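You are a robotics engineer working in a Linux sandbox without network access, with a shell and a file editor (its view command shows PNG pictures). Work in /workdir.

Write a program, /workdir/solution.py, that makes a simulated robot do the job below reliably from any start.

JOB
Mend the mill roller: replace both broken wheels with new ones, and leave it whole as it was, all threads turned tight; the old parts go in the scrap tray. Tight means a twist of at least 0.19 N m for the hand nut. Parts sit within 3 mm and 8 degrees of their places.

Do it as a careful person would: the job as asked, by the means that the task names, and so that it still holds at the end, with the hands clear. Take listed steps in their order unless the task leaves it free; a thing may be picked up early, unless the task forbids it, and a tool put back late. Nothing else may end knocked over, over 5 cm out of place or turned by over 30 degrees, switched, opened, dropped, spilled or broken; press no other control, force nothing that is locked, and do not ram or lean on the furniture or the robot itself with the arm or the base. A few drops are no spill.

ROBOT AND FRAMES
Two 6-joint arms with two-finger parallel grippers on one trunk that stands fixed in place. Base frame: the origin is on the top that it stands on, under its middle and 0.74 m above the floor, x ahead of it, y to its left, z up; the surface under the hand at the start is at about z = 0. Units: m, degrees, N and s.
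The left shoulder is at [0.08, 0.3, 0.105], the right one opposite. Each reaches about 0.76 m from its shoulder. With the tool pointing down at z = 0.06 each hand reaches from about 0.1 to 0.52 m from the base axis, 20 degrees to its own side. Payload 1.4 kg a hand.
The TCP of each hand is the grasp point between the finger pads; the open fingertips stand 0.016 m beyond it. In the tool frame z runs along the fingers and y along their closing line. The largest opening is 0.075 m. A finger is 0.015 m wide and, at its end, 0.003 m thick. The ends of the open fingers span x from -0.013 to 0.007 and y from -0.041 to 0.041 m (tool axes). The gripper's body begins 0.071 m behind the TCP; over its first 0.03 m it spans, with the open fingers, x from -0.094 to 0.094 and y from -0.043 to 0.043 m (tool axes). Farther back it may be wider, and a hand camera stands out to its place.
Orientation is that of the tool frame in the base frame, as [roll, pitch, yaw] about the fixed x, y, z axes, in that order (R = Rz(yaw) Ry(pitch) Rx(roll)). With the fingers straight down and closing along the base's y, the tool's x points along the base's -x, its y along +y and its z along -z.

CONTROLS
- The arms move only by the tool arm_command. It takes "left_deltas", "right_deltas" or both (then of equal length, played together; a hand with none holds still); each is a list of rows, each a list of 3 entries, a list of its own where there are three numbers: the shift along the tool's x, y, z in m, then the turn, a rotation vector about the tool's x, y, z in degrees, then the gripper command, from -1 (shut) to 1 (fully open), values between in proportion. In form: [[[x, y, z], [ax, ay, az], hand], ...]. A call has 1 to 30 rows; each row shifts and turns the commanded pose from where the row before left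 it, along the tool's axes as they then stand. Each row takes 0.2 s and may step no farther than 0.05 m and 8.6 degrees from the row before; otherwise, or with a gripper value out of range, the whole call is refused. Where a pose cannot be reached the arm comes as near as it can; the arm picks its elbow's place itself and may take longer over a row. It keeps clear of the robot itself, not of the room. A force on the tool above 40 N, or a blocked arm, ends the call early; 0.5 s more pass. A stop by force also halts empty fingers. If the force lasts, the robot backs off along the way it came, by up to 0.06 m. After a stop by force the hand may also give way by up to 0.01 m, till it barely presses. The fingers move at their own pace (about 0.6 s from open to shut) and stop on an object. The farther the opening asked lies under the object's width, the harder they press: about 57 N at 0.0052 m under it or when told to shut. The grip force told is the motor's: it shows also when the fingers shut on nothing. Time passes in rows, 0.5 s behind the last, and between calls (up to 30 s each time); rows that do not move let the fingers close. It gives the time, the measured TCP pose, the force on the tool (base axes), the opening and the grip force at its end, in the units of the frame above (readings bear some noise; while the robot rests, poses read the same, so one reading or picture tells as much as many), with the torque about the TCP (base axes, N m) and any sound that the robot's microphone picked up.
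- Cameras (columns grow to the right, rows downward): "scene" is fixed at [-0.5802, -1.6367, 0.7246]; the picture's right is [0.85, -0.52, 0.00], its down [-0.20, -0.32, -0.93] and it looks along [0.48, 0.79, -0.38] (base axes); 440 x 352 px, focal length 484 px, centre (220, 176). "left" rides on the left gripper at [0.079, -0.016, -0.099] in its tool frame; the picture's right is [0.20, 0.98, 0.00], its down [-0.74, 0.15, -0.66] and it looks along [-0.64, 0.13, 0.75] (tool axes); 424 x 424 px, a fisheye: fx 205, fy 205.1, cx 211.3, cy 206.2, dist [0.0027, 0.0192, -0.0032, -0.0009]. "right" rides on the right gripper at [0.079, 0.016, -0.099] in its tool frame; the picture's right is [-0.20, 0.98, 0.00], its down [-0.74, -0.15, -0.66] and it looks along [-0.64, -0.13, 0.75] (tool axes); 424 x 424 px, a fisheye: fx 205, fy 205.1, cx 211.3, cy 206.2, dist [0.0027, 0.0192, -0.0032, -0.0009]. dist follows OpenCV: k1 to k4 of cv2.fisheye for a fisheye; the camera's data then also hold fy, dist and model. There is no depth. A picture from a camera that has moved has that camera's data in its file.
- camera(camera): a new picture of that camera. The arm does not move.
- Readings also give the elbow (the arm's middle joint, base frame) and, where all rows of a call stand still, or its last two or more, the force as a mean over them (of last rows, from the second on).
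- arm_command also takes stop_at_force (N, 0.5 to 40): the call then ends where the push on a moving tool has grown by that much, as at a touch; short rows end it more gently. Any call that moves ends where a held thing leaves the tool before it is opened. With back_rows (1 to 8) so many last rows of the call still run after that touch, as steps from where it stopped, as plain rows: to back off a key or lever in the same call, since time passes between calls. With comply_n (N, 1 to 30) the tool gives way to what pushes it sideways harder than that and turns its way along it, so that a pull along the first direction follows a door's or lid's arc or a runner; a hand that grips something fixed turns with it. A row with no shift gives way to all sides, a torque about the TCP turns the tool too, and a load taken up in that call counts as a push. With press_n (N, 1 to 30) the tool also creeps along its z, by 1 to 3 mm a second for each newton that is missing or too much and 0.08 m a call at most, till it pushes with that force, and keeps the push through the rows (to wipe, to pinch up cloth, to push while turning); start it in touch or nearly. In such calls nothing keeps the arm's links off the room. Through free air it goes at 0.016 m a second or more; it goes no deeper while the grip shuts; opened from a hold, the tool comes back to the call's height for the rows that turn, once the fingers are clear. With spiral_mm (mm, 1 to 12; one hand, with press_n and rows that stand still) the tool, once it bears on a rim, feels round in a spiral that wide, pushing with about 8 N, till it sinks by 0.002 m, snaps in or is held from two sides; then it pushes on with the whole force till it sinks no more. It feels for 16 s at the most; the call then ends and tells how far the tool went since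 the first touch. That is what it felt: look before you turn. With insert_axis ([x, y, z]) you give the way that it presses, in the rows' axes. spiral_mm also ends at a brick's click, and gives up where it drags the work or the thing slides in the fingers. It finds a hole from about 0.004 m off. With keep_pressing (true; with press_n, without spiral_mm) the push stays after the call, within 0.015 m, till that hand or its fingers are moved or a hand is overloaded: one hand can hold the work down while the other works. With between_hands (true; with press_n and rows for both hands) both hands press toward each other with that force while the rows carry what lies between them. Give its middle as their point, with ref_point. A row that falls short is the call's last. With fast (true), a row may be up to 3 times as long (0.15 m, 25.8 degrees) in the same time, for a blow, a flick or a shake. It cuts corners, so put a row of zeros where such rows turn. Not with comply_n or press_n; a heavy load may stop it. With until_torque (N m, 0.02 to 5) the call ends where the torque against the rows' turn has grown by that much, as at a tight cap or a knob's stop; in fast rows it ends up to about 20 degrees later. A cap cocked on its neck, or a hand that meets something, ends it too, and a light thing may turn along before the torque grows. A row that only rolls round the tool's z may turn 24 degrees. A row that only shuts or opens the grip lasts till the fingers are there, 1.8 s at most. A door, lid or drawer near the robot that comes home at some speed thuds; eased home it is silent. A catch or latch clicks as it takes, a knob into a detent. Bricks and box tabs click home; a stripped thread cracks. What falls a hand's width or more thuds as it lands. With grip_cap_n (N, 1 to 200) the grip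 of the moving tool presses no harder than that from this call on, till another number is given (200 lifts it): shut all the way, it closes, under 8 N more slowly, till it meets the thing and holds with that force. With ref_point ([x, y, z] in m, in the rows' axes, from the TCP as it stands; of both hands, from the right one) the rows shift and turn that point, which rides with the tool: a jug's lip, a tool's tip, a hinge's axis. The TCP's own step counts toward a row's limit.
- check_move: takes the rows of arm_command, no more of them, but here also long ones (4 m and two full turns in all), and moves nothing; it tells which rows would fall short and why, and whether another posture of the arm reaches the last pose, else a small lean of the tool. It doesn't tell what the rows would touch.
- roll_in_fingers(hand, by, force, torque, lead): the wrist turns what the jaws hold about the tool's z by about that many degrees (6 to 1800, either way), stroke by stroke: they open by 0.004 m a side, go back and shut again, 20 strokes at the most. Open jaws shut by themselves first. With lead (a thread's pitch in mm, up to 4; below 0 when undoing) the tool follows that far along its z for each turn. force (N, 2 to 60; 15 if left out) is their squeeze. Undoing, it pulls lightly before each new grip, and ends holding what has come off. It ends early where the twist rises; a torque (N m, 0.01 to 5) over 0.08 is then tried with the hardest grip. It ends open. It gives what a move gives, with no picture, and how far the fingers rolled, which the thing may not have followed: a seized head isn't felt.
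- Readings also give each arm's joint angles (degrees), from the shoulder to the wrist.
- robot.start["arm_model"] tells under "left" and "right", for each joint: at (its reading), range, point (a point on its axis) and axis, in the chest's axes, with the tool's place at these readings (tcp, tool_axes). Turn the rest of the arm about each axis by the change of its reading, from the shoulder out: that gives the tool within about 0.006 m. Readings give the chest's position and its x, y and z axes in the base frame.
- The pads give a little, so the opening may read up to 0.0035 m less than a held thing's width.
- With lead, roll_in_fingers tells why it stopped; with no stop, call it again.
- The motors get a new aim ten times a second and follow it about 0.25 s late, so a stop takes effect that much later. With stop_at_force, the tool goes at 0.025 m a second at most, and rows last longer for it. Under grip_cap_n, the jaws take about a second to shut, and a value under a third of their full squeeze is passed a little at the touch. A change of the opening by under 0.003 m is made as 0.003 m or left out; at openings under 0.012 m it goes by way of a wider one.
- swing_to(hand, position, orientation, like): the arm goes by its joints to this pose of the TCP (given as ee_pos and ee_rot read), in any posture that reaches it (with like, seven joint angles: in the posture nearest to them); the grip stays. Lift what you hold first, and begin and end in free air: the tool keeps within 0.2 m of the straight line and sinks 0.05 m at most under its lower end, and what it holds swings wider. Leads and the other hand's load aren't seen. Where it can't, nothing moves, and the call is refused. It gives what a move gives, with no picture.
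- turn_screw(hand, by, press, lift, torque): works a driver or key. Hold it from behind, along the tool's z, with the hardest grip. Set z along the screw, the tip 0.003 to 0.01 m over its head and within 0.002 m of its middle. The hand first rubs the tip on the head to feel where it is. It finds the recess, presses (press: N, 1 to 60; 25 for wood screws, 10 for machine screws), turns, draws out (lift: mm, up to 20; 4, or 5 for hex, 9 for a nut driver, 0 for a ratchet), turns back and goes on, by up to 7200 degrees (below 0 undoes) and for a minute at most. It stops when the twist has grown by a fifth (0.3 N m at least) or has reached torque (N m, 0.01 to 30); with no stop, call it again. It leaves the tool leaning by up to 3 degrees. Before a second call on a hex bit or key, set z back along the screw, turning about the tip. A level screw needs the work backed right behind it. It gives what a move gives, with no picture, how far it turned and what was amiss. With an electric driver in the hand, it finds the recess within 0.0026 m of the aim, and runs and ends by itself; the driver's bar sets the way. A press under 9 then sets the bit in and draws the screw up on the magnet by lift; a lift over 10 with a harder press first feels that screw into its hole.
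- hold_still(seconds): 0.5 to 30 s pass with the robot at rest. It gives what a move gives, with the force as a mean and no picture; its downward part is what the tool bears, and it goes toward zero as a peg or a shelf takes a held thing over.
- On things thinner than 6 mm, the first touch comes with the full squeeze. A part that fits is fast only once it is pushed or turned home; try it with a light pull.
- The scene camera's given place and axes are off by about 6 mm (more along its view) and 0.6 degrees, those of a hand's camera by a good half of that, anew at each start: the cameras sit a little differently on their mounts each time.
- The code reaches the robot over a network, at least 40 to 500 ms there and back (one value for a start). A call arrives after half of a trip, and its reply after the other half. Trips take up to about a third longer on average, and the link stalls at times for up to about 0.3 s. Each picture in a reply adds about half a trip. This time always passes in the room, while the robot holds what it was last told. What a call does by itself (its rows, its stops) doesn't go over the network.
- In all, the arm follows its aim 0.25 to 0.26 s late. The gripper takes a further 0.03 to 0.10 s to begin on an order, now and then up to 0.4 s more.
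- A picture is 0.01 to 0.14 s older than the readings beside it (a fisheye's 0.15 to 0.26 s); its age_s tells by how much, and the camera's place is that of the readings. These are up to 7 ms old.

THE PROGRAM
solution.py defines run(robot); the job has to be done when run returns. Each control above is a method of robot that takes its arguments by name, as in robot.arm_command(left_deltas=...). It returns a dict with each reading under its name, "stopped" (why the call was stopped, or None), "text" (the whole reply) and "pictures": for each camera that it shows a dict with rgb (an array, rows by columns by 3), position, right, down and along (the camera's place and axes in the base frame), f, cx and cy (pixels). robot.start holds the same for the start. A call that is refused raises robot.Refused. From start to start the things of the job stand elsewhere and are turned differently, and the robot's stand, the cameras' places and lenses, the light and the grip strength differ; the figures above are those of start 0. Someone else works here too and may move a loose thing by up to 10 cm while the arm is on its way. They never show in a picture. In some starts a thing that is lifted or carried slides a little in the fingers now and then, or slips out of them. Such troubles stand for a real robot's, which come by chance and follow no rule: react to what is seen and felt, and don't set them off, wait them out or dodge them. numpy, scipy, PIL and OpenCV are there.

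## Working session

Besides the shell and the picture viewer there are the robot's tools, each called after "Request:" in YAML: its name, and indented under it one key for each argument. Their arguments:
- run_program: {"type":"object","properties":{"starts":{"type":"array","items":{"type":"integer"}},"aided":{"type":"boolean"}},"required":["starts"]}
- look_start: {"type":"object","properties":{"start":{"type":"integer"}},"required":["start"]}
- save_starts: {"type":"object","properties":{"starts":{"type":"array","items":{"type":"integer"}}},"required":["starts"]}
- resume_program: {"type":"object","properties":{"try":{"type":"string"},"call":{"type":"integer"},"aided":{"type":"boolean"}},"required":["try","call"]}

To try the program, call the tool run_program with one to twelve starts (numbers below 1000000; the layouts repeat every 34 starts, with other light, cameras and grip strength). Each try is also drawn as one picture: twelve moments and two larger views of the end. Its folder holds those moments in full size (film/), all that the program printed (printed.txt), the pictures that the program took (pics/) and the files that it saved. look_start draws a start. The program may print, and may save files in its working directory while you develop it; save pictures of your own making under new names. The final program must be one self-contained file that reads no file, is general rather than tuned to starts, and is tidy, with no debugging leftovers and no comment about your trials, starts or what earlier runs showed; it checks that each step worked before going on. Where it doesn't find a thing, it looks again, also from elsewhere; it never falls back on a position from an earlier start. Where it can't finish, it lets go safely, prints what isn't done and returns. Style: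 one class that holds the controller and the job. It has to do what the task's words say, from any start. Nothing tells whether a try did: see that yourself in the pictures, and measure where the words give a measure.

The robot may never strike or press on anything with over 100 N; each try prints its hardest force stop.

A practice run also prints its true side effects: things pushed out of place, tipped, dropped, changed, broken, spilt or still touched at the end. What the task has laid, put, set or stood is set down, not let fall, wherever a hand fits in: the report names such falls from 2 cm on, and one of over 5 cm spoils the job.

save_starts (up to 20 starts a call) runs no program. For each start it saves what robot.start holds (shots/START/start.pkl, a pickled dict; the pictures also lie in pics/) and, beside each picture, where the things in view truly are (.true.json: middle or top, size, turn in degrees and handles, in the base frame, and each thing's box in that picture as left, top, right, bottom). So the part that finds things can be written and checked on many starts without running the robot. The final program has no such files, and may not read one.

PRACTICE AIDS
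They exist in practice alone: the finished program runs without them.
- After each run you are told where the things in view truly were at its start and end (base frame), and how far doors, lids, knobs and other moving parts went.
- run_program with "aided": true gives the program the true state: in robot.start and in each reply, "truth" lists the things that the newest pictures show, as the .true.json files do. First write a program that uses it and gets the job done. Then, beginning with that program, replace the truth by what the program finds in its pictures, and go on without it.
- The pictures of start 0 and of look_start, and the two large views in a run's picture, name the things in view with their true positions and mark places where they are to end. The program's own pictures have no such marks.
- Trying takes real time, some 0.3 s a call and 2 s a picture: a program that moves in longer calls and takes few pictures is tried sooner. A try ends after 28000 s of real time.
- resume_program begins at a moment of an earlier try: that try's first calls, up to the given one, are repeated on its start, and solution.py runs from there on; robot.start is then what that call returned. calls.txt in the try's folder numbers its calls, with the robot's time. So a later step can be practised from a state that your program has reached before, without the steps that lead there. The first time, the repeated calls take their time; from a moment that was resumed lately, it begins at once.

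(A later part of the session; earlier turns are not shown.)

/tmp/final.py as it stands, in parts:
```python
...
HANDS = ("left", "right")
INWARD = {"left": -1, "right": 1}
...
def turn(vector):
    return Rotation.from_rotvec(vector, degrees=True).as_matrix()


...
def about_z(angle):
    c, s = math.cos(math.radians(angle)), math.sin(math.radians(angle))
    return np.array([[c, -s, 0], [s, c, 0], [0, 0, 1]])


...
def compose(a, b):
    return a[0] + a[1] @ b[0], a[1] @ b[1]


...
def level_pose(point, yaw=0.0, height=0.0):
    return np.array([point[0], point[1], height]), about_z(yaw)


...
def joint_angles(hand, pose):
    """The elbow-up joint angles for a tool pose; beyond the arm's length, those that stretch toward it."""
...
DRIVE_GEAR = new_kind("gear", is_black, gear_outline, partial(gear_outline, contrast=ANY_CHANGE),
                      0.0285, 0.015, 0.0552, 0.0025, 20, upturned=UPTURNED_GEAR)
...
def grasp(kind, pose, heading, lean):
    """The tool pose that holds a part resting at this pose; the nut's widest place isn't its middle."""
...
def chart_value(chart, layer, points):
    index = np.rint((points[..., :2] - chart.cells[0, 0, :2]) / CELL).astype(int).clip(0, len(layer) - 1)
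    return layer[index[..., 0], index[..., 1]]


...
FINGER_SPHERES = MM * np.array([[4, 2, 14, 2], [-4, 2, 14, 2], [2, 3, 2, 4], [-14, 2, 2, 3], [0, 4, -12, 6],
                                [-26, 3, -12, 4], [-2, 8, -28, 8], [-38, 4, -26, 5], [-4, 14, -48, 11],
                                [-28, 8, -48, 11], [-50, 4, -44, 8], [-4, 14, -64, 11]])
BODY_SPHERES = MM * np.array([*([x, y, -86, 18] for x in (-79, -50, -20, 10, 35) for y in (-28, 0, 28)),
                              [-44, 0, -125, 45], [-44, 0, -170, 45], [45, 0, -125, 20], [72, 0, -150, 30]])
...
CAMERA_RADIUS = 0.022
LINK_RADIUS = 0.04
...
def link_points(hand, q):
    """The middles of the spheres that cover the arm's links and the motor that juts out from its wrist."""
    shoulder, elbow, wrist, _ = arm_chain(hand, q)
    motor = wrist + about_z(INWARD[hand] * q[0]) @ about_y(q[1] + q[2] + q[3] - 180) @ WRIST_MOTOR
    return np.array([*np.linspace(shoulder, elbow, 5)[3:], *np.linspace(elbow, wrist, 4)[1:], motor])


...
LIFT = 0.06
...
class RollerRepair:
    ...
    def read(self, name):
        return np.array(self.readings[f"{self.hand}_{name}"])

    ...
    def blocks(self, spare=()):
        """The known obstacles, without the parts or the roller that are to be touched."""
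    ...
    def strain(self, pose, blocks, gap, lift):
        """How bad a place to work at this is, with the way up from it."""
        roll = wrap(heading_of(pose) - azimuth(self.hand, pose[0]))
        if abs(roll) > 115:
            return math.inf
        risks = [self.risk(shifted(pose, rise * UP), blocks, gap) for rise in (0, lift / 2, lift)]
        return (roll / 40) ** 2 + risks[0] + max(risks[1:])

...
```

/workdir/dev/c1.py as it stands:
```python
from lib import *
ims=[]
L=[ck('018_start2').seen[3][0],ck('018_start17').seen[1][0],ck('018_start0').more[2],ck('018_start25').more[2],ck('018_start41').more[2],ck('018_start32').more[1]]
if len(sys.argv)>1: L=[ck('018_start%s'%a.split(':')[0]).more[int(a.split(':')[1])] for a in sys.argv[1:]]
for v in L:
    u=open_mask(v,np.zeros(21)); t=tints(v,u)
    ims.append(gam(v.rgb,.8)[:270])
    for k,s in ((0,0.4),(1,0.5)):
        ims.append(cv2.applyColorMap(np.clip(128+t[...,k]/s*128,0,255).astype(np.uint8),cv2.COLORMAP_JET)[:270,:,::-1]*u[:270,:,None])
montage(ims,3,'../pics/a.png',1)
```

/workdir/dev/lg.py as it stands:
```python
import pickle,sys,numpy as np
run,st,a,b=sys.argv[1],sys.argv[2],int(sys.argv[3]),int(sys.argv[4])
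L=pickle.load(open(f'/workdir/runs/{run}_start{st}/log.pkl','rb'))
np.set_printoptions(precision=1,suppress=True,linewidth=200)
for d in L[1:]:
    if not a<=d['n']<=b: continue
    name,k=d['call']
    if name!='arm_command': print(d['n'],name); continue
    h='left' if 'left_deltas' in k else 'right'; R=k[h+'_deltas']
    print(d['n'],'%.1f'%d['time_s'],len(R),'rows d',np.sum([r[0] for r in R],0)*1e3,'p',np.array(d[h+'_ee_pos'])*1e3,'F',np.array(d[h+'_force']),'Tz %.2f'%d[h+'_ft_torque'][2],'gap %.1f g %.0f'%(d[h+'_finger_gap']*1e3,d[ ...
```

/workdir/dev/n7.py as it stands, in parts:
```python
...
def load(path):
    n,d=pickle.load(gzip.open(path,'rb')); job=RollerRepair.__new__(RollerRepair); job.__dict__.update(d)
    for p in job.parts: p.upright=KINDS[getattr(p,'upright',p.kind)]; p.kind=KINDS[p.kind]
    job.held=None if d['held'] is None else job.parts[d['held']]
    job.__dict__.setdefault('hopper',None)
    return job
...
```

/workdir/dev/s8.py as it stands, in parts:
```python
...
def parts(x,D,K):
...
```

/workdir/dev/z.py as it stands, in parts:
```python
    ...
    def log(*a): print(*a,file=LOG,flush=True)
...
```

```bash
cd /workdir && cat runs/059_start863/trace.txt | cut -c1-170 | sed -n 1,175p; cat dev/z.py
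```

```text
  30   44s calibrate True right (216.5 -151.3 0.0|90.4 t0.0) [ 0.   0.5 -0.2  0.3  0.3 -1.5 -0.  -0.   1.5 -0.  -1.5 -2.  -0.6  1.5  0.1 -0.1 -0.2 -0.6 -0.1  0.2  0.2]
  44   72s survey tray (185.5 -449.1 0.0|90.0 t0.0)
  45   74s find new wheel (208.5 -19.6 12.0|0.0 t0.0)
  46   75s find new wheel (262.6 150.4 12.0|0.0 t0.0)
  46   75s == remove hand nut 0
  46   75s nut range 15 [-75.  70.]
  53   86s examine#0 hand nut exp (216.5 -151.3 148.5|36.5 t0.0) got (215.2 -150.4 149.1|37.5 t0.6) share 0.81 good 60 
  56   94s turn 112 (216.2 -151.1 149.5|149.5 t0.0) T -0.06 [0.2 0.4 0.3] 
  59  100s examine#1 hand nut exp (216.2 -151.1 149.5|149.5 t0.0) got (215.7 -150.1 149.5|148.0 t0.6) share 0.74 good 58 
  62  109s turn 146 (216.1 -150.9 150.1|-66.7 t0.0) T -0.01 [-3.  -1.8  0.1] 
  65  116s examine#2 hand nut exp (216.1 -150.9 150.1|-66.7 t0.0) got (214.9 -149.5 150.4|-65.5 t0.3) share 0.64 good 49 
  69  125s turn 143 (215.9 -150.7 151.0|76.9 t0.0) T -0.07 [-3.  -0.7 -6.4] 
  72  132s examine#3 hand nut exp (215.9 -150.7 151.0|76.9 t0.0) got (215.4 -149.6 151.3|77.0 t0.3) share 0.56 good 44 
  75  141s turn 145 (215.8 -150.4 151.9|-138.9 t0.0) T -0.06 [ 0.4 -0.1  0. ] 
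  78  147s examine#4 hand nut exp (215.8 -150.4 151.9|-138.9 t0.0) got (215.7 -150.3 151.7|-140.2 t0.3) share 0.64 good 50 
  81  156s turn 146 (215.8 -150.4 152.3|5.0 t0.0) T -0.06 [ 0.3 -0.9 -0.6] 
  84  163s examine#5 hand nut exp (215.8 -150.4 152.3|5.0 t0.0) got (215.3 -149.8 152.1|4.3 t0.4) share 0.72 good 56 
  87  171s turn 145 (215.7 -150.3 152.7|149.2 t0.0) T -0.04 [-1.3 -1.5 -5.4] 
  90  178s examine#6 hand nut exp (215.7 -150.3 152.7|149.2 t0.0) got (216.2 -150.9 152.8|149.3 t0.4) share 0.65 good 50 
  93  186s turn 145 (215.8 -150.4 153.4|-66.4 t0.0) T -0.06 [-1.1  0.9 -1.8] 
  96  193s examine#7 hand nut exp (215.8 -150.4 153.4|-66.4 t0.0) got (216.3 -150.6 153.4|-65.2 t0.5) share 0.64 good 49 
  99  201s turn 143 (215.9 -150.5 154.0|77.4 t0.0) T -0.13 [ 0.  -0.1  2.3] 
 104  210s examine#8 hand nut exp (215.9 -150.5 154.0|77.4 t0.0) got (215.5 -150.1 154.2|77.8 t0.4) share 0.61 good 47 
 108  220s turn 144 (215.8 -150.4 154.8|-138.9 t0.0) T -0.02 [-2.3 -0.6 -5.4] 
 113  229s examine#9 hand nut exp (215.8 -150.4 154.8|-138.9 t0.0) got (215.0 -149.4 154.8|-139.2 t0.5) share 0.71 good 55 
 116  238s turn 145 (215.6 -150.2 155.4|4.9 t0.0) T -0.07 [-2.6 -0.7  0.3] 
 121  247s examine#10 hand nut exp (215.6 -150.2 155.4|4.9 t0.0) got (216.0 -150.6 155.0|5.5 t0.4) share 0.65 good 51 
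 124  255s turn 144 (215.7 -150.3 155.6|149.7 t0.0) T -0.06 [-1.9 -2.4 -1.5] 
 129  264s examine#11 hand nut exp (215.7 -150.3 155.6|149.7 t0.0) got (215.5 -149.7 155.9|149.8 t0.6) share 0.65 good 50 
 132  273s turn 144 (215.7 -150.1 156.5|-67.3 t0.0) T -0.08 [ 0.2 -1.3  2.4] 
 137  282s examine#12 hand nut exp (215.7 -150.1 156.5|-67.3 t0.0) got (215.6 -149.8 156.2|-67.6 t0.4) share 0.73 good 57 
 140  290s turn 145 (215.7 -150.1 156.8|77.1 t0.0) T -0.05 [-1.5 -0.6  0.3] 
 145  300s examine#13 hand nut exp (215.7 -150.1 156.8|77.1 t0.0) got (216.1 -150.5 157.0|76.4 t0.6) share 0.83 good 65 
 148  309s turn 145 (215.7 -150.2 157.6|-139.0 t0.0) T -0.03 [-1.  -2.2  0.6] 
 153  318s examine#14 hand nut exp (215.7 -150.2 157.6|-139.0 t0.0) got (215.8 -150.4 157.7|-138.0 t0.4) share 0.66 good 51 
 156  327s turn 144 (215.8 -150.2 158.3|5.6 t0.0) T -0.07 [-0.3 -0.6  2. ] 
 157  328s nut free
 157  328s take gap 47.3 at (213.3 -151.9 161.7|5.7 t0.7) hold [-5.99  0.   22.48]
 163  340s press (4,) {} (328.3 -32.0 -0.1|-92.8 t0.1) [0.3 0.2 6.1]
 165  344s == remove gear 1
 165  344s grasp gear roll -2 lean 15
 175  360s take gap 55.1 at (215.8 -150.2 133.0|90.4 t0.0) hold [ 1.75  0.   20.07]
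 179  368s SLIP gear (407.5 -141.0 9.4|72.8 t0.4)
 179  368s TROUBLE the gear slipped out of the fingers
 179  368s == remove gear 1
 182  372s find gear (406.6 -142.0 12.0|0.0 t0.0)
 183  374s grasp gear roll -25 lean 15
 185  377s examine#15 gear exp (405.0 -139.9 0.0|-16.7 t0.0) got (405.0 -139.9 -0.2|-16.7 t1.1) share 0.86 good 81 
 186  380s grasp gear roll 0 lean 15
 188  383s examine#16 gear exp (405.0 -139.9 -0.2|-16.7 t0.0) got (405.6 -141.7 0.8|-16.7 t1.0) share 0.94 good 87 
 193  390s take gap 54.7 at (405.6 -141.7 5.3|-16.7 t0.0) hold [ 2.99 -0.   20.69]
 194  391s SLIP gear (404.6 -140.5 27.5|-16.7 t0.5)
 194  391s TROUBLE the gear slipped out of the fingers
 194  391s == remove gear 1
 197  396s find gear (406.5 -145.9 12.0|0.0 t0.0)
 198  398s grasp gear roll -24 lean 15
 200  402s examine#17 gear exp (407.0 -145.1 0.0|-20.9 t0.0) got (407.1 -145.1 -0.2|-20.9 t1.1) share 0.89 good 84 
 201  405s grasp gear roll -3 lean 15
 203  407s examine#18 gear exp (407.1 -145.1 -0.2|-20.9 t0.0) got (407.2 -146.5 0.8|-20.9 t1.1) share 0.94 good 88 
 208  414s take gap 55.1 at (407.2 -146.5 0.8|-20.9 t0.0) hold [ 1.36  0.   20.81]
 214  424s press (4,) {} (329.5 -226.1 0.6|-26.9 t0.4) [-0.7  0.8  6. ]
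 216  428s == remove spacer 2
 216  428s grasp spacer roll -2 lean 15
 224  443s take gap 28.7 at (215.8 -150.2 123.0|90.4 t0.0) hold [ 1.07  0.   21.15]
 229  454s press (4,) {} (127.0 -47.8 -1.1|138.1 t0.5) [-0.3 -0.2  4.3]
 231  457s == remove broken wheel 3
 231  457s grasp broken wheel roll -2 lean 15
 241  474s press (2,) {'rows': 5}  [0.8 0.8 4.4]
 242  476s take gap 30.8 at (215.8 -150.2 108.0|90.4 t0.0) hold [ 2.48  0.   24.72]
 248  490s press (4,) {} (185.0 -484.7 6.1|-23.0 t0.1) [ 1.  -1.1  4.8]
 250  494s == remove spacer 4
 250  494s grasp spacer roll -2 lean 15
 258  510s take gap 28.7 at (215.8 -150.2 96.5|90.4 t0.0) hold [ 1.51  0.   19.93]
 263  522s press (4,) {} (152.4 45.9 -1.7|123.1 t0.1) [-0.4  0.3  9.7]
 265  524s == remove broken wheel 5
 265  524s grasp broken wheel roll -2 lean 15
 274  540s press (2,) {'rows': 5}  [ 0.6 -0.7  2.2]
 275  542s take gap 30.8 at (215.8 -150.2 82.1|90.4 t0.0) hold [ 2.22  0.   24.88]
 281  556s press (4,) {} (185.4 -413.5 6.6|-24.1 t0.2) [-0.4 -0.7  8.6]
 283  559s == mount new wheel 6
 284  561s grasp new wheel roll -2 lean 15
 287  571s examine#19 new wheel exp (208.0 -21.3 0.0|0.0 t0.0) got (210.4 -19.3 -1.7|0.2 t1.3) share 0.89 good 93 
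 288  573s grasp new wheel roll -8 lean 15
 290  575s examine#20 new wheel exp (210.4 -19.3 -1.7|0.2 t0.0) got (208.0 -19.3 0.0|0.9 t0.5) share 0.85 good 85 
 296  584s press (2,) {'rows': 5}  [-0.2 -0.3  1.3]
 297  585s take gap 30.6 at (208.0 -19.3 1.9|0.9 t0.0) hold [ 2.99  0.   24.11]
 300  591s examine#21 new wheel HELD (213.7 -149.8 171.8|-0.0 t0.3) got (214.8 -148.1 168.8|-0.3 t0.6) share 0.70 good 80 
 302  593s examine#22 new wheel HELD (216.4 -148.8 168.4|0.4 t0.2) got (216.3 -149.0 168.8|0.3 t0.3) share 0.76 good 87 
 309  604s press (6,) {'rows': 10} (216.9 -150.8 136.9|0.1 t0.2) [0.5 1.1 1.4]
 311  609s press (6,) {} (216.1 -150.8 78.4|0.4 t0.7) [ 0.9 -0.5  7.7]
 313  612s == mount spacer 4
 314  614s grasp spacer roll 0 lean 15
 316  618s examine#23 spacer exp (152.4 45.9 0.0|123.1 t0.0) got (152.0 46.6 -1.9|123.3 t0.8) share 0.96 good 73 
 316  618s grasp spacer roll 0 lean 15
 318  621s examine#24 spacer exp (152.0 46.6 -1.9|123.3 t0.0) got (151.6 46.2 -1.5|123.8 t0.9) share 1.00 good 76 
 323  628s take gap 28.7 at (151.6 46.2 3.0|123.8 t0.0) hold [ 0.76 -0.   20.18]
 326  635s examine#25 spacer HELD (213.4 -148.2 170.6|90.9 t0.3) got (212.2 -148.8 168.0|89.3 t1.7) share 0.98 good 63 
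 332  644s press (6,) {'rows': 10} (216.7 -151.3 139.0|90.6 t0.4) [2.3 1.9 1.8]
 334  649s press (6,) {} (215.9 -150.9 99.6|90.3 t0.5) [ 0.9  0.4 10.1]
 337  653s examine#26 spacer HELD (214.9 -149.9 170.3|90.6 t0.1) got (214.1 -150.6 167.3|89.7 t1.4) share 0.97 good 62 
 339  655s examine#27 spacer HELD (214.8 -151.4 170.3|90.0 t0.4) got (214.4 -151.5 170.6|90.2 t0.9) share 0.98 good 63 
 346  666s press (6,) {'rows': 10} (216.0 -151.6 141.9|93.0 t0.4) [ 0.5 -1.1  1.6]
 348  671s press (6,) {} (215.4 -151.7 96.8|93.3 t0.5) [ 1.9 -0.8  8.7]
 350  674s == mount new wheel 7
 351  675s grasp new wheel roll 0 lean 20
 353  680s examine#28 new wheel exp (263.7 149.6 0.0|0.0 t0.0) got (267.8 152.0 -2.0|-16.0 t0.5) share 0.80 good 81 
 354  682s grasp new wheel roll -15 lean 15
 356  684s examine#29 new wheel exp (267.8 152.0 -2.0|-16.0 t0.0) got (267.8 151.8 -1.0|-16.0 t0.8) share 0.82 good 80 
 362  692s press (2,) {'rows': 5}  [0.9 2.5 2.3]
 363  694s take gap 30.8 at (267.8 151.8 0.2|-16.0 t0.0) hold [ 3.33 -0.   24.54]
 366  702s examine#30 new wheel HELD (213.8 -150.2 173.1|-0.3 t0.8) got (214.2 -149.5 170.8|-0.9 t0.8) share 0.82 good 94 
 373  712s press (6,) {'rows': 10} (216.3 -151.1 140.7|0.3 t0.5) [ 2.3  1.8 -0.1]
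 375  717s press (6,) {} (216.1 -152.0 107.6|0.4 t0.4) [1.3 0.3 9.6]
 377  720s == mount spacer 2
 378  721s grasp spacer roll 15 lean 15
 380  726s examine#31 spacer exp (127.0 -47.8 0.0|138.1 t0.0) got (127.2 -47.7 -1.7|138.5 t1.1) share 0.93 good 71 
 380  726s grasp spacer roll 15 lean 15
 382  728s examine#32 spacer exp (127.2 -47.7 -1.7|138.5 t0.0) got (127.2 -47.6 -1.1|138.2 t0.8) share 0.96 good 73 
 387  736s take gap 28.7 at (127.2 -47.6 3.4|138.2 t0.0) hold [ 0.4   0.   19.87]
 390  742s examine#33 spacer HELD (216.3 -148.5 172.1|90.7 t0.2) got (214.7 -150.0 168.9|90.7 t1.7) share 0.92 good 59 
 392  744s examine#34 spacer HELD (215.6 -151.1 169.5|89.9 t0.3) got (215.5 -151.1 169.6|88.9 t0.5) share 0.95 good 61 
 396  751s press (6,) {'rows': 10} (215.6 -151.5 144.5|90.6 t0.4) [ 0.5 -0.2  6.5]
 397  755s STOP stopped in row 4 (right hand): it sank and bears again, or is held from two sides; the commanded pose is now t (213.2 -153.7 146.0|-137.1 t163.0)
 397  755s press (8,) {'rows': 4, 'spiral_mm': 3} (215.6 -151.3 123.6|90.8 t0.7) [-0.1 -1.   3.5]
 398  757s press (6,) {} (215.4 -151.3 123.2|90.8 t0.9) [ 0.1 -1.2  7.9]
 400  761s == mount gear 1
 401  762s grasp gear roll -90 lean 40
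 404  772s examine#35 gear exp (329.5 -226.1 0.0|-26.9 t0.0) got (327.2 -223.0 -0.3|-27.7 t2.2) share 0.94 good 88 
 404  772s grasp gear roll -92 lean 35
 406  775s examine#36 gear exp (327.2 -223.0 -0.3|-27.7 t0.0) got (328.0 -223.0 0.1|-27.1 t1.6) share 0.85 good 79 
 411  783s take gap 54.9 at (328.0 -223.0 0.1|-27.1 t0.0) hold [ 1.6  -0.   21.63]
 415  793s examine#37 gear HELD (209.9 -154.4 169.7|90.8 t1.3) got (210.4 -153.5 170.2|88.8 t2.9) share 0.70 good 58 
 420  802s press (6,) {'rows': 10} (216.1 -150.7 142.6|90.4 t0.4) [-2.4 -4.3  7.3]
 422  805s press (6,) {} (216.7 -150.5 140.9|90.2 t0.3) [-3.1 -3.4  9.6]
 425  808s examine#38 gear HELD (214.7 -148.9 170.5|90.5 t0.1) got (219.8 -145.2 170.9|89.3 t0.4) share 0.57 good 49 
 427  810s examine#39 gear HELD (217.3 -149.6 171.4|90.0 t0.1) got (222.2 -145.7 168.9|88.5 t1.6) share 0.53 good 47 
 429  812s examine#40 gear HELD (215.4 -151.6 168.8|90.5 t0.1) got (217.2 -149.9 168.1|91.5 t0.4) share 0.41 good 37 REJECT
 434  822s press (4,) {} (204.9 11.4 -1.9|95.7 t0.7) [0.6 0.3 2.5]
 436  825s == mount gear 1
 437  827s grasp gear roll -5 lean 15
 439  830s examine#41 gear exp (204.9 11.4 0.0|95.7 t0.0) got (198.5 4.4 -1.0|95.2 t1.0) share 0.91 good 86 
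 439  830s grasp gear roll -6 lean 15
 441  833s examine#42 gear exp (198.5 4.4 -1.0|95.2 t0.0) got (197.0 4.6 -0.3|95.4 t1.2) share 0.93 good 87 
 446  840s take gap 55.4 at (197.0 4.6 -0.3|95.4 t0.0) hold [ 0.07  0.   19.79]
 449  846s examine#43 gear HELD (218.6 -151.2 167.8|90.2 t0.1) got (218.1 -151.5 168.6|90.1 t1.5) share 0.88 good 74 
 456  857s press (6,) {'rows': 10} (216.4 -151.4 139.9|90.6 t0.7) [0.7 0.6 0.2]
 457  859s press (6,) {} (216.3 -151.2 132.7|90.6 t0.6) [-0.4 -1.   2.8]
 459  862s == mount hand nut 0
 460  863s grasp hand nut roll -30 lean 15
 462  866s examine#44 hand nut exp (328.3 -32.0 0.0|-92.8 t0.0) got (326.4 -33.1 -1.4|-93.8 t0.2) share 0.99 good 76 
 462  866s grasp hand nut roll -31 lean 15
 464  869s examine#45 hand nut exp (326.4 -33.1 -1.4|-93.8 t0.0) got (327.5 -33.5 -1.8|-93.5 t1.2) share 0.77 good 59 
 469  876s take gap 47.1 at (327.5 -33.5 12.2|-93.5 t0.0) hold [-5.13  0.   22.08]
 470  878s SLIP hand nut (327.7 -34.3 64.0|-93.6 t0.2)
 470  878s TROUBLE the hand nut slipped out of the fingers
 470  878s == mount hand nut 0
 473  882s find hand nut (316.6 -46.1 12.0|0.0 t0.0)
 474  884s grasp hand nut roll -45 lean 15
 476  887s examine#46 hand nut exp (313.0 -49.3 0.0|-19.2 t0.0) got (311.9 -49.2 -1.4|-55.4 t0.7) share 0.96 good 73 
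 477  891s grasp hand nut roll 44 lean 15
 479  896s examine#47 hand nut exp (311.9 -49.2 -1.4|-55.4 t0.0) got (315.5 -53.2 0.2|-55.7 t1.0) share 0.91 good 60 
 484  903s take gap 46.9 at (315.5 -53.2 0.2|-55.7 t0.0) hold [ 3.1  -0.   18.85]
 487  909s examine#48 hand nut HELD (215.2 -151.9 171.1|-104.5 t0.0) got (215.8 -151.5 171.7|-104.9 t0.8) share 0.96 good 52 
 491  918s press (4,) {} (215.9 -150.3 158.1|-27.7 t0.1) [0.9 0.7 3.9]
 492  920s press (4,) {'rows': 2} (216.1 -149.3 157.9|-46.1 t0.3) [-0.8 -0.3  2.8]
 493  921s press (4,) {'rows': 2} (216.9 -149.5 157.9|-64.9 t0.6) [1.6 1.  4.7]
 494  923s press (4,) {'rows': 2} (215.9 -149.8 157.6|-83.3 t0.2) [1.5 0.4 7.9]
 495  925s press (4,) {'rows': 2} (215.8 -150.3 157.3|-101.8 t0.2) [1.9 0.2 6.4]
 496  927s press (4,) {'rows': 2} (214.1 -151.5 156.9|-120.0 t0.6) [-0.2 -4.   6. ]
 497  928s press (4,) {'rows': 2} (214.9 -151.4 156.9|-138.2 t0.5) [-1.8  0.   7.2]
 498  930s press (4,) {'rows': 2} (214.1 -149.7 156.9|-156.9 t0.3) [-1.7 -1.8  3.3]
 499  932s press (4,) {'rows': 2} (214.7 -148.8 156.6|-176.0 t0.4) [-1.9 -1.3  6.9]
 501  934s nut range 15 [-75.  70.]
 504  943s examine#49 hand nut exp (215.8 -150.2 158.0|-176.0 t0.0) got (218.4 -152.4 158.2|-175.6 t0.5) share 0.92 good 60 
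 507  951s turn -143 (216.3 -150.6 157.4|41.5 t0.0) T 0.07 [-0.6 -2.3 -0.4] 
import traceback, functools
def instrument():
    C=RollerRepair
    def wrap_(name,after):
        f=getattr(C,name)
        @functools.wraps(f)
        def g(self,*a,**k):
            r=f(self,*a,**k); after(self,r,*a,**k); return r
        setattr(C,name,g)
    def T(s): return '%4d %4.0fs'%(s.robot.n,s.readings.get('time_s',0))
    def P(p): return '(%.1f %.1f %.1f|%.1f t%.1f)'%(*(p[0]/MM),yaw_of(p),tilt_of(p)) if p is not None else None
    def log(*a): print(*a,file=LOG,flush=True)
    def ex(s,r,view,o,poses,span,swing,*a):
        pose=poses[0]
        kind=[k for k in KINDS.values() if o in (k.outline,k.close_outline)][0]
        f=max(FITS[-len(poses)*(len(a[1]) if len(a)>1 else 1):],key=lambda f:f.good); del FITS[:]; log(T(s),'examine#%d'%len(EX),kname(kind),'HELD' if s.held else 'exp',P(pose),'got',P(f.pose),'share %.2f good %d'%(f.share,f.good),'' if r is not None else 'REJECT')
        v=SimpleNamespace(**vars(view)); EX.append((v,kname(kind),pose,bool(s.held),swing,f.pose))
    wrap_('examine',ex)
    wrap_('calibrate',lambda s,r,*a:log(T(s),'calibrate',r,s.hand,P(s.roller),s.arm.error.round(1)))
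    wrap_('seen_on_shaft',lambda s,r,p:log(T(s),'on shaft',p.kind.name,P(r)))
    wrap_('survey',lambda s,r,*a:log(T(s),'survey tray',P(s.tray)))
    f2=C.find
    def find(s,p):
        was=p.pose; f2(s,p)
        if was is None: log(T(s),'find',p.kind.name,P(p.pose))
    C.find=find
    wrap_('best_grasp',lambda s,r,p,m:log(T(s),'grasp',p.kind.name,'roll %.0f lean %d'%(wrap(r[0]-azimuth(s.hand,p.pose[0])),r[1])))
    wrap_('nut_range',lambda s,r:log(T(s),'nut range',r[0],np.array(r[1:])-azimuth(s.hand,s.roller[0])))
    wrap_('take',lambda s,r,p:log(T(s),'take gap %.1f'%(s.read('finger_gap')/MM),'at',P(p.pose),'hold',p.hold[0]/MM))
    wrap_('press',lambda s,r,*a,**k:log(T(s),'press',a,{x:y for x,y in k.items() if x!='poses'},P(compose(s.tool(),s.held.hold)) if s.held else '',s.read('force')))
    f1=C.lose
    def lose(s,p,how):
        if s.held: log(T(s),'SLIP',s.held.kind.name,P(compose(s.tool(),s.held.hold)))
        f1(s,p,how)
    C.lose=lose
    wrap_('turn_nut',lambda s,r,n,a,**k:log(T(s),'turn %.0f'%a,P(n.pose),'T %.2f'%s.read('ft_torque')[2],s.read('force'),(r or '')[28:60]))
    wrap_('nut_is_free',lambda s,r:r and log(T(s),'nut free'))
    f0=C.send
    def send(s,*a,**k):
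        r=f0(s,*a,**k)
        if r and 'torque' not in r: log(T(s),'STOP',r[:110],P(s.tool()))
        for key in s.readings:
            if 'out of reach' in key: log(T(s),'OOR',str(s.readings[key])[:120],P(s.tool()))
        snd=[l[:100] for l in s.readings['text'].split('\n') if any(w in l for w in('sound','heard','thud','click','crack'))]
        if snd: log(T(s),snd)
        return r
    C.send=send
    for n in ('remove','mount'):
        def mk(n):
            f=getattr(C,n)
            def g(s,p):
                i=[q is p for q in s.parts].index(True); log(T(s),'==',n,p.kind.name,i); save(s,'%s%d_%d'%(n,i,s.robot.n))
                try: return f(s,p)
                except InterruptedError as e: log(T(s),'TROUBLE',e); raise
            setattr(C,n,g)
        mk(n)
def kname(k): return k.name+(' %d'%k.tilt if k.tilt else '')+(' F' if k is FALLEN_WHEEL else '')
KINDS={kname(k):k for k in (NEW_WHEEL,OLD_WHEEL,FALLEN_WHEEL,RING,DRIVE_GEAR,HAND_NUT,UPTURNED_GEAR,UPTURNED_WHEEL,*RESTING_NUTS[1:])}
def save(s,name):
    import copy
    d={k:v for k,v in s.__dict__.items() if k not in('robot','last_fit','readings')}
    ps=[SimpleNamespace(**{**vars(p),'kind':kname(p.kind),'upright':kname(p.upright)}) for p in s.parts]
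    d['held']=[p is s.held for p in s.parts].index(True) if s.held else None; d['parts']=ps
    if s.chart is not None: d['chart']=SimpleNamespace(**{k:(v.astype(np.float32) if v.dtype==float else v) for k,v in vars(s.chart).items()})
    import gzip
    pickle.dump((s.robot.n,d),gzip.open(f'ck_{name}.pkz','wb',1))
def revive(robot,path):
    import gzip
    n,d=pickle.load(gzip.open(path,'rb')); job=RollerRepair.__new__(RollerRepair); job.__dict__.update(d)
    for p in job.parts: p.upright=KINDS[getattr(p,'upright',p.kind)]; p.kind=KINDS[p.kind]; p.__dict__.setdefault("times_unseen",0)
    job.held=None if d['held'] is None else job.parts[d['held']]
    job.robot=Logged(robot,n); job.readings=robot.start; job.__dict__.setdefault('hopper',None); job.__dict__.setdefault('knocks',0)
    return job
def finish(job):
    save(job,'end'); pickle.dump(EX,open('ex.pkl','wb'))
    pickle.dump([{k:v for k,v in d.items() if k not in('pictures',)} for d in job.robot.log],open('log.pkl','wb'))
FITS=[]
_fp=fit_pose
def fit_pose(*a,**k):
    FITS.append(_fp(*a,**k)); return FITS[-1]
EX=[]; LOG=open('trace.txt','w')
instrument()
```

View /workdir/runs/059_start863/film.png

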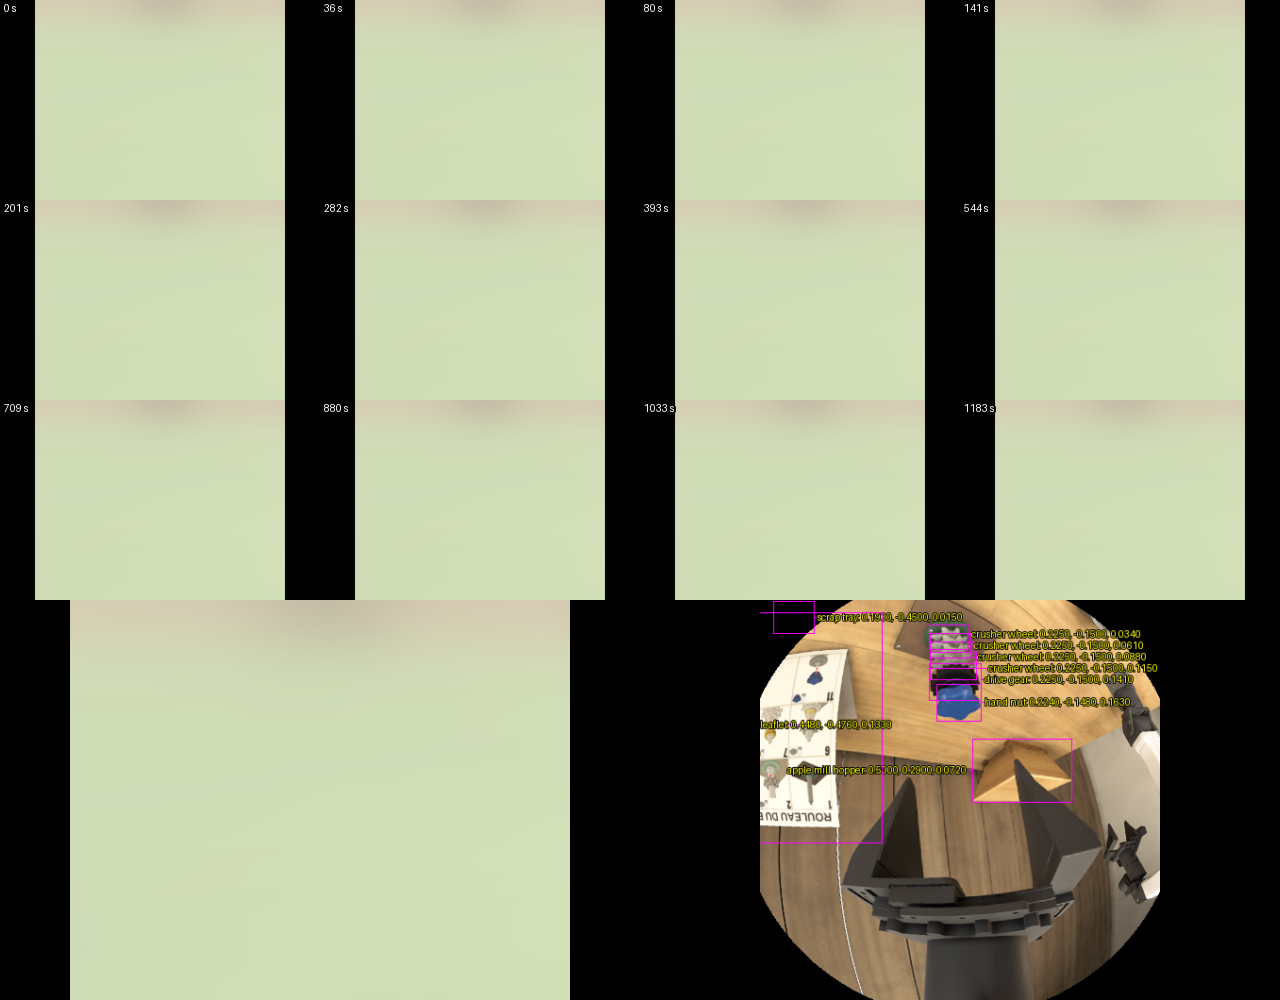

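```bash
cd /workdir && cat /tmp/lg.py; cat dev/harness.py | head -60; ls shots | head -50; python3 - <<'E'
import json,glob
for f in glob.glob('/workdir/shots/13/pics/*.true.json')[:3]:
    d=json.load(open(f))
    for t in (d if isinstance(d,list) else d.get('things',[])):
        if 'leaf' in str(t): print(f,t)
E
```

```text
import pickle, numpy as np, sys
L=pickle.load(open(sys.argv[1]+'/log.pkl','rb')); h=sys.argv[2]; R=[tuple(map(int,a.split('-'))) for a in sys.argv[3:]]
for d in L:
    if any(a<=d.get('n',0)<=b for a,b in R) and h+'_force' in d:
        c=d['call']; print(d['n'],len(c[1].get(h+'_deltas',[])),{k:v for k,v in c[1].items() if k not in(h+'_deltas','insert_axis')},d[h+'_ee_pos'],d[h+'_force'],d[h+'_joint angles'],d[h+'_finger_gap'],d[h+'_grasp_force'],d['stopped'] or '',[str(d[k])[:80] for k in d if 'reach' in k] or '')


# ---- dev harness
import pickle, os, time
np.set_printoptions(precision=2, suppress=True, linewidth=170)


class Logged:
    def __init__(s, robot, n=0):
        s.r, s.start, s.Refused, s.n, s.log = robot, robot.start, robot.Refused, n, [dict(robot.start)]

    def __getattr__(s, name):
        def f(**k):
            r = getattr(s.r, name)(**k)
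            s.n += 1
            d = dict(r); d['call'] = (name, k); d['n'] = s.n
            s.log.append(d)
            return r
        return f


def things(d):
    T = d['truth']
    return T['things'] if isinstance(T, dict) else T


def checkpoint(job, name):
    d = {k: v for k, v in job.__dict__.items() if k != 'robot'}
    pickle.dump((job.robot.n, d), open(f'ck_{name}.pkl', 'wb'))
    print('ck', name, job.robot.n)


def restore(robot, path):
    n, d = pickle.load(open(path, 'rb'))
    job = RollerRepair.__new__(RollerRepair)
    job.__dict__.update(d)
    job.robot = Logged(robot, n)
    job.robot.log[0] = dict(job.readings)
    return job


def dump(job, **extra):
    pickle.dump(job.robot.log, open('log.pkl', 'wb'))
    pickle.dump(extra, open('extra.pkl', 'wb'))
    checkpoint(job, 'end')


def tell(job, tag=''):
    p, R = job.tool()
    print(tag, 'p', p / MM, 'F', job.read('force'), 'T', job.read('ft_torque'), 'gap %.1f' % (job.read('finger_gap') / MM),
          'g', job.read('grasp_force'), job.readings['stopped'] or '', job.readings.get('sound', '') or '')


def tilt_of(pose):
    return math.degrees(math.acos(np.clip(pose[1][2, 2], -1, 1)))
0
1
10
1000
109
11
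12
13
14
143
15
16
17
177
18
19
2
20
2001
21
22
23
24
25
26
27
28
29
3
30
3002
31
32
33
34
36
4
4003
41
46
48
5
5004
51
54
56
58
6
6005
7006
/workdir/shots/13/pics/000_scene.true.json {'name': 'leaflet', 'centre': [0.447, -0.473, 0.133], 'size': [0.42, 0.193, 0.265], 'yaw': -76.0, 'tilt': 0, 'foot_top_z': [0.0, 0.265], 'box': [249, 82, 440, 352]}
/workdir/shots/13/pics/000_right.true.json {'name': 'leaflet', 'centre': [0.447, -0.473, 0.133], 'size': [0.42, 0.193, 0.265], 'yaw': -76.0, 'tilt': 0, 'foot_top_z': [0.0, 0.265], 'box': [16, 130, 276, 417]}
/workdir/shots/13/pics/000_left.true.json {'name': 'leaflet', 'centre': [0.447, -0.473, 0.133], 'size': [0.42, 0.193, 0.265], 'yaw': -76.0, 'tilt': 0, 'foot_top_z': [0.0, 0.265], 'box': [-27, 186, -13, 212]}
```

```bash
cd /workdir && cat > /tmp/leaf.py <<'E'
import sys,pickle,json,glob
exec(open('/tmp/final.py').read())
def leaflet(start):
    lay=start%34
    for f in glob.glob(f'/workdir/shots/{lay}/pics/*.true.json'):
        d=json.load(open(f))
        for t in (d if isinstance(d,list) else d.get('things',[])):
            if t['name']=='leaflet': return t
def dist(t,P):
    L=(P-np.array([*t['centre'][:2],0]))@about_z(t['yaw'])
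    hx,hy,h=t['size'][0]/2,t['size'][1]/2,t['size'][2]
    y=np.abs(L[:,1]); z=L[:,2]
    a=np.array([hy,0]); b=np.array([0,h]); p=np.stack([y,z],1)
    s=np.clip((p-a)@(b-a)/((b-a)@(b-a)),0,1); d=np.linalg.norm(p-(a+s[:,None]*(b-a)),axis=1)
    return np.hypot(d,np.maximum(np.abs(L[:,0])-hx,0))
for run in sys.argv[1:]:
    t=leaflet(int(run.split('start')[1].strip('/')))
    if t is None: continue
    try: L=pickle.load(open(run+'/log.pkl','rb'))
    except Exception: continue
    out=[]; prev=L[0]
    for d in L[1:]:
        c=d.get('call')
        for h in HANDS:
            rows=c[1].get(h+'_deltas')
            if not rows or h+'_ee_pos' not in prev: continue
            pose=np.array(prev[h+'_ee_pos']),Rotation.from_euler('xyz',prev[h+'_ee_rot'],degrees=True).as_matrix()
            best=(9,)
            for k,r in enumerate(rows):
                pose=compose(pose,(np.array(r[0]),turn(r[1])))
                q=joint_angles(h,pose); gap=d[h+'_finger_gap']
                finger=FINGER_SPHERES+[0,gap/2,0,0]
                S=np.array([[.079,.016*INWARD[h],-.099,CAMERA_RADIUS],*BODY_SPHERES,*finger,*finger*[1,-1,1,1]]); lk=link_points(h,q)
                P=np.concatenate([pose[0]+S[:,:3]@pose[1].T,lk]); R=np.r_[S[:,3],[LINK_RADIUS]*len(lk)]
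                D=dist(t,P)-R
                best=min(best,(D.min(),k,int(D.argmin()),len(P),tuple(P[D.argmin()].round(3))))
            out.append((round(best[0]*1000),d['n'],h,*best[1:]))
        if 'left_ee_pos' in d: prev=d
    print(run)
    for o in sorted(out)[:int(__import__('os').environ.get('N',5))]: print('  ',*o[:6],np.array(o[6]))
E
python3 /tmp/leaf.py runs/059_start863
```

```text
runs/059_start863
   -17 5 right 0 2 50 [ 0.386 -0.298  0.217]
   -7 6 right 0 3 50 [ 0.379 -0.27   0.25 ]
   -1 215 right 0 43 50 [ 0.333 -0.275  0.081]
   -1 216 right 0 43 50 [ 0.333 -0.275  0.098]
   4 212 right 1 40 50 [ 0.335 -0.269  0.101]
```

```bash
cd /workdir && cat /tmp/c1.py; python3 /tmp/c1.py runs/059_start863/ck_remove2_216.pkz; python3 /tmp/lg.py runs/059_start863 right 4-8 209-217
```

```text
exec(open('/workdir/dev/n7.py').read().split("\nif __name__")[0])
job=load(sys.argv[1]); c=job.chart
def im(a): return np.ascontiguousarray(a.transpose(1,0,2)[::-1])
t=c.tint; rgb=np.exp(np.dstack([t[...,0]+0.1+t[...,2],t[...,2],t[...,1]-0.4+t[...,2]]))*170; rgb=(rgb.clip(0,255)*c.seen[...,None]).astype(np.uint8)
cl=np.zeros_like(rgb); cl[c.seen&is_table(t)]=(120,100,60); cl[c.seen&is_rusty(t)]=(255,0,255); cl[c.seen&is_silver(t)]=(255,255,255); cl[c.open==0]//=2; cl[c.open==0,2]+=100
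out=np.hstack([im(rgb),im(cl)]); out=cv2.resize(out,None,fx=2,fy=2,interpolation=cv2.INTER_NEAREST)
for p in patches(c,OLD_WHEEL,job.covered(job.flat_blocks())):
    print(p/MM, chart_value(c,c.open,p)); i=(p-c.cells[0,0])[:2]/CELL; cv2.circle(out,(int(2*i[0]),int(2*(len(t)-i[1]))),12,(0,255,0),1)
cv2.imwrite('/workdir/pics/m.png',out[...,::-1])
pl=job.covered([block(job.roller,-0.006,PLATE[2],PLATE[:2])])&~job.covered([block(job.roller,0.045,0.02)])&c.seen
4 0 {'left_deltas': [[[0.0, 0.0, 0.0], [0.0, 0.0, 0.0], 1.0], [[0.0, 0.0, 0.0], [0.0, 0.0, 0.0], 1.0]], 'grip_cap_n': 200} [0.3071, -0.2977, 0.1306] [0.4, -0.3, -0.2] [0.3, 4.0, 0.0, 99.1, 76.8, 89.8, 0.5] 0.075 0.1  
5 2 {'grip_cap_n': 200} [0.3071, -0.2976, 0.1306] [0.3, 0.4, 0.0] [0.3, 4.0, 0.0, 99.1, 76.8, 89.8, 0.5] 0.0155 0.1  
6 7 {} [0.3034, -0.2977, 0.3081] [-0.8, 0.1, -2.2] [0.5, -15.3, 0.0, 77.1, 82.2, 89.9, 0.0] 0.0155 0.1  
7 3 {} [0.2441, -0.2972, 0.3097] [0.2, -1.7, 2.9] [1.2, -29.6, 0.0, 85.9, 82.9, 90.4, 0.1] 0.0155 0.0  
8 2 {'grip_cap_n': 200} [0.2427, -0.2974, 0.3088] [0.7, 0.1, 1.7] [0.9, -29.9, 0.0, 86.3, 82.9, 90.1, 0.1] 0.075 0.1  
209 7 {} [0.4108, -0.1437, 0.0777] [-0.1, 0.0, -3.2] [23.5, 20.1, 0.0, 91.0, 53.1, 89.8, 3.8] 0.0551 39.2  
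210 6 {} [0.3326, -0.2266, 0.0812] [2.6, 1.1, -0.6] [14.6, -1.7, 0.0, 115.7, 50.5, 89.5, 1.5] 0.0551 40.0  
212 5 {} [0.3372, -0.2234, 0.0277] [-0.7, 0.2, -0.2] [14.9, 2.5, 0.0, 124.0, 37.6, 89.6, 1.6] 0.0551 39.7  
213 2 {} [0.3357, -0.2231, 0.0285] [-3.7, -0.8, -3.6] [14.6, 2.2, 0.0, 124.3, 37.6, 88.6, 1.3] 0.0551 39.4  
214 8 {'press_n': 4} [0.3343, -0.2231, 0.02] [-0.7, 0.8, 6.0] [14.6, 2.9, 0.0, 125.6, 35.9, 88.7, 1.3] 0.0551 39.3  
215 2 {'grip_cap_n': 200} [0.3343, -0.2229, 0.0203] [-0.3, 0.5, -0.7] [14.6, 2.8, 0.0, 125.6, 36.0, 88.6, 1.4] 0.069 0.0  
216 3 {} [0.3347, -0.2223, 0.0699] [0.1, 0.3, -2.2] [14.8, -1.3, 0.0, 117.9, 47.0, 88.6, 1.4] 0.069 0.1  
217 2 {'grip_cap_n': 200} [0.3351, -0.2223, 0.0701] [-0.7, -1.0, -2.3] [14.7, -1.3, 0.0, 117.8, 47.0, 88.6, 1.3] 0.0471 0.0  
```

View /workdir/pics/m.png

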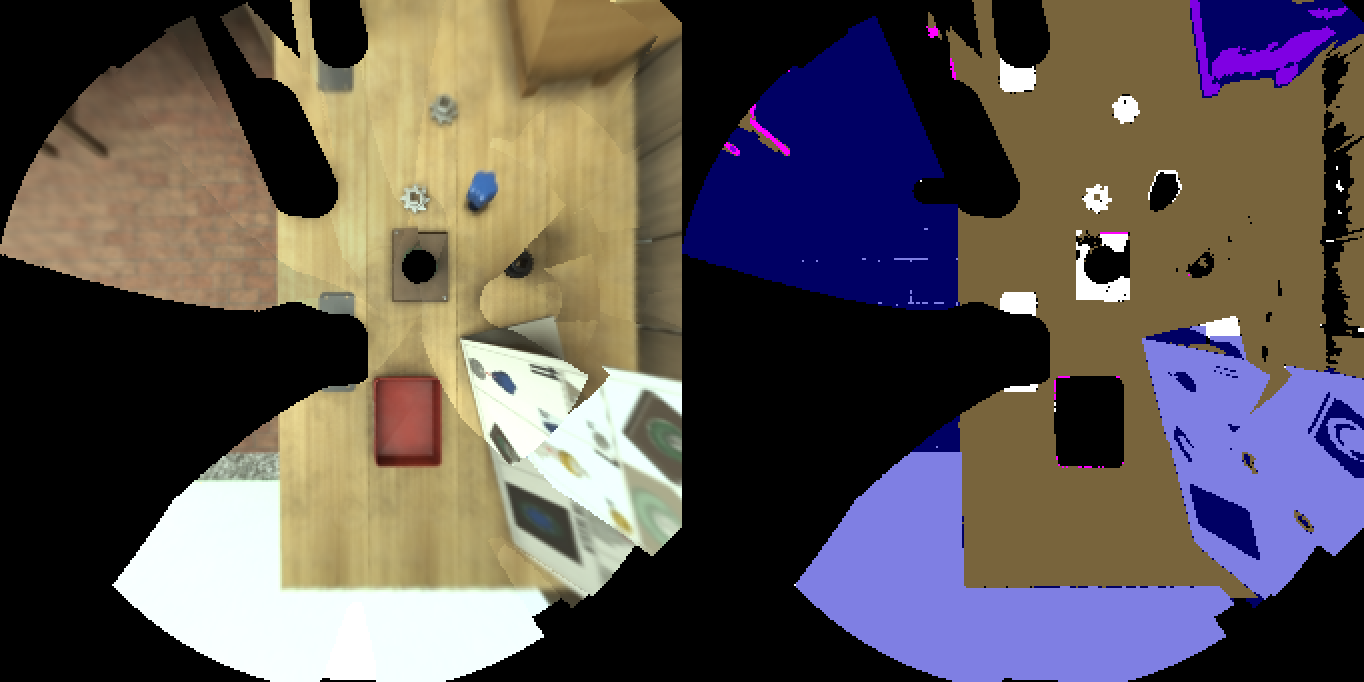

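```bash
cd /workdir && cat dev/n7.py | head -30; cat > /tmp/q.py <<'E'
exec(open('/workdir/dev/n7.py').read().split("\nif __name")[0])
for ck in ('remove0_46','remove1_165','remove1_194','remove2_216','mount1_400'):
    job=load(f'runs/059_start863/ck_{ck}.pkz')
    pose=level_pose((0.3295,-0.226)); g=grasp(DRIVE_GEAR,pose,15,15)
    job.held=None
    print(ck,[round(float(chart_value(job.chart,job.chart.open,np.array(p))),3) for p in ((0.3295,-0.226),(0.333,-0.275),(0.32,-0.3))], job.strain(g,job.blocks([job.parts[1]]),0.074,LIFT), chart_value(job.chart,job.chart.bare,pose[0]))
E
python3 /tmp/q.py; python3 /tmp/c1.py runs/059_start863/ck_remove1_194.pkz
```

```text
import sys,gzip
exec(open('/workdir/dev/off.py').read().split("if __name__")[0])
def kname(k): return k.name+(' %d'%k.tilt if k.tilt else '')+(' F' if k is FALLEN_WHEEL else '')
KINDS={kname(k):k for k in (NEW_WHEEL,OLD_WHEEL,FALLEN_WHEEL,RING,DRIVE_GEAR,HAND_NUT,UPTURNED_GEAR,UPTURNED_WHEEL,*RESTING_NUTS[1:])}
def load(path):
    n,d=pickle.load(gzip.open(path,'rb')); job=RollerRepair.__new__(RollerRepair); job.__dict__.update(d)
    for p in job.parts: p.upright=KINDS[getattr(p,'upright',p.kind)]; p.kind=KINDS[p.kind]
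    job.held=None if d['held'] is None else job.parts[d['held']]
    job.__dict__.setdefault('hopper',None)
    return job
def terms(self,pose,blocks,gap):
    q = motor_angles(self.hand, pose, self.arm.error)
    margin = joint_margin(q)
    if q is None: return None
    shoulder, elbow, wrist, read = arm_chain(self.hand, q)
    centres = read[0] + SELF_SPHERES[:, :3] * [1, INWARD[self.hand], 1] @ read[1].T
    own = (np.linalg.norm(centres - np.linspace(shoulder, elbow, 14)[:, None], axis=-1) - SELF_SPHERES[:, 3]).min()
    return q,margin,own/MM,self.risk(pose,blocks,gap)
if __name__=='__main__':
  job=load('/workdir/runs/024_start41/ck_remove0_42.pkz')
  az=azimuth(job.hand,job.roller[0]); print(az,np.linalg.norm(job.roller[0]-FOOT[job.hand]))
  blocks=job.blocks([job.roller])
  for lean in (0,10,15,20,25,30,35,40):
    print('lean',lean)
    for roll in range(-90,91,15):
        g=grasp(HAND_NUT,level_pose(job.roller[0],az+roll,NUT_SEAT),az+roll,lean)
        t=[terms(job,shifted(g,r*UP),blocks,NUT_OPENING) for r in (0,0.018)]
        print('  ',roll,*[('q %s m %.0f own %.0f risk %.1f'%x if x else None) for x in t])
remove0_46 [0.057, 0.008, 0.0] 94.48287819403907 0.053366657
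remove1_165 [0.076, 0.024, 0.0] 38.13621976490096 0.057271283
remove1_194 [0.227, 0.175, 0.154] 8.070208778561983e-05 0.05656854
remove2_216 [0.061, 0.011, 0.0] 76.94635201243659 0.05656854
mount1_400 [0.061, 0.011, 0.0] 76.94635201243659 0.05656854
```

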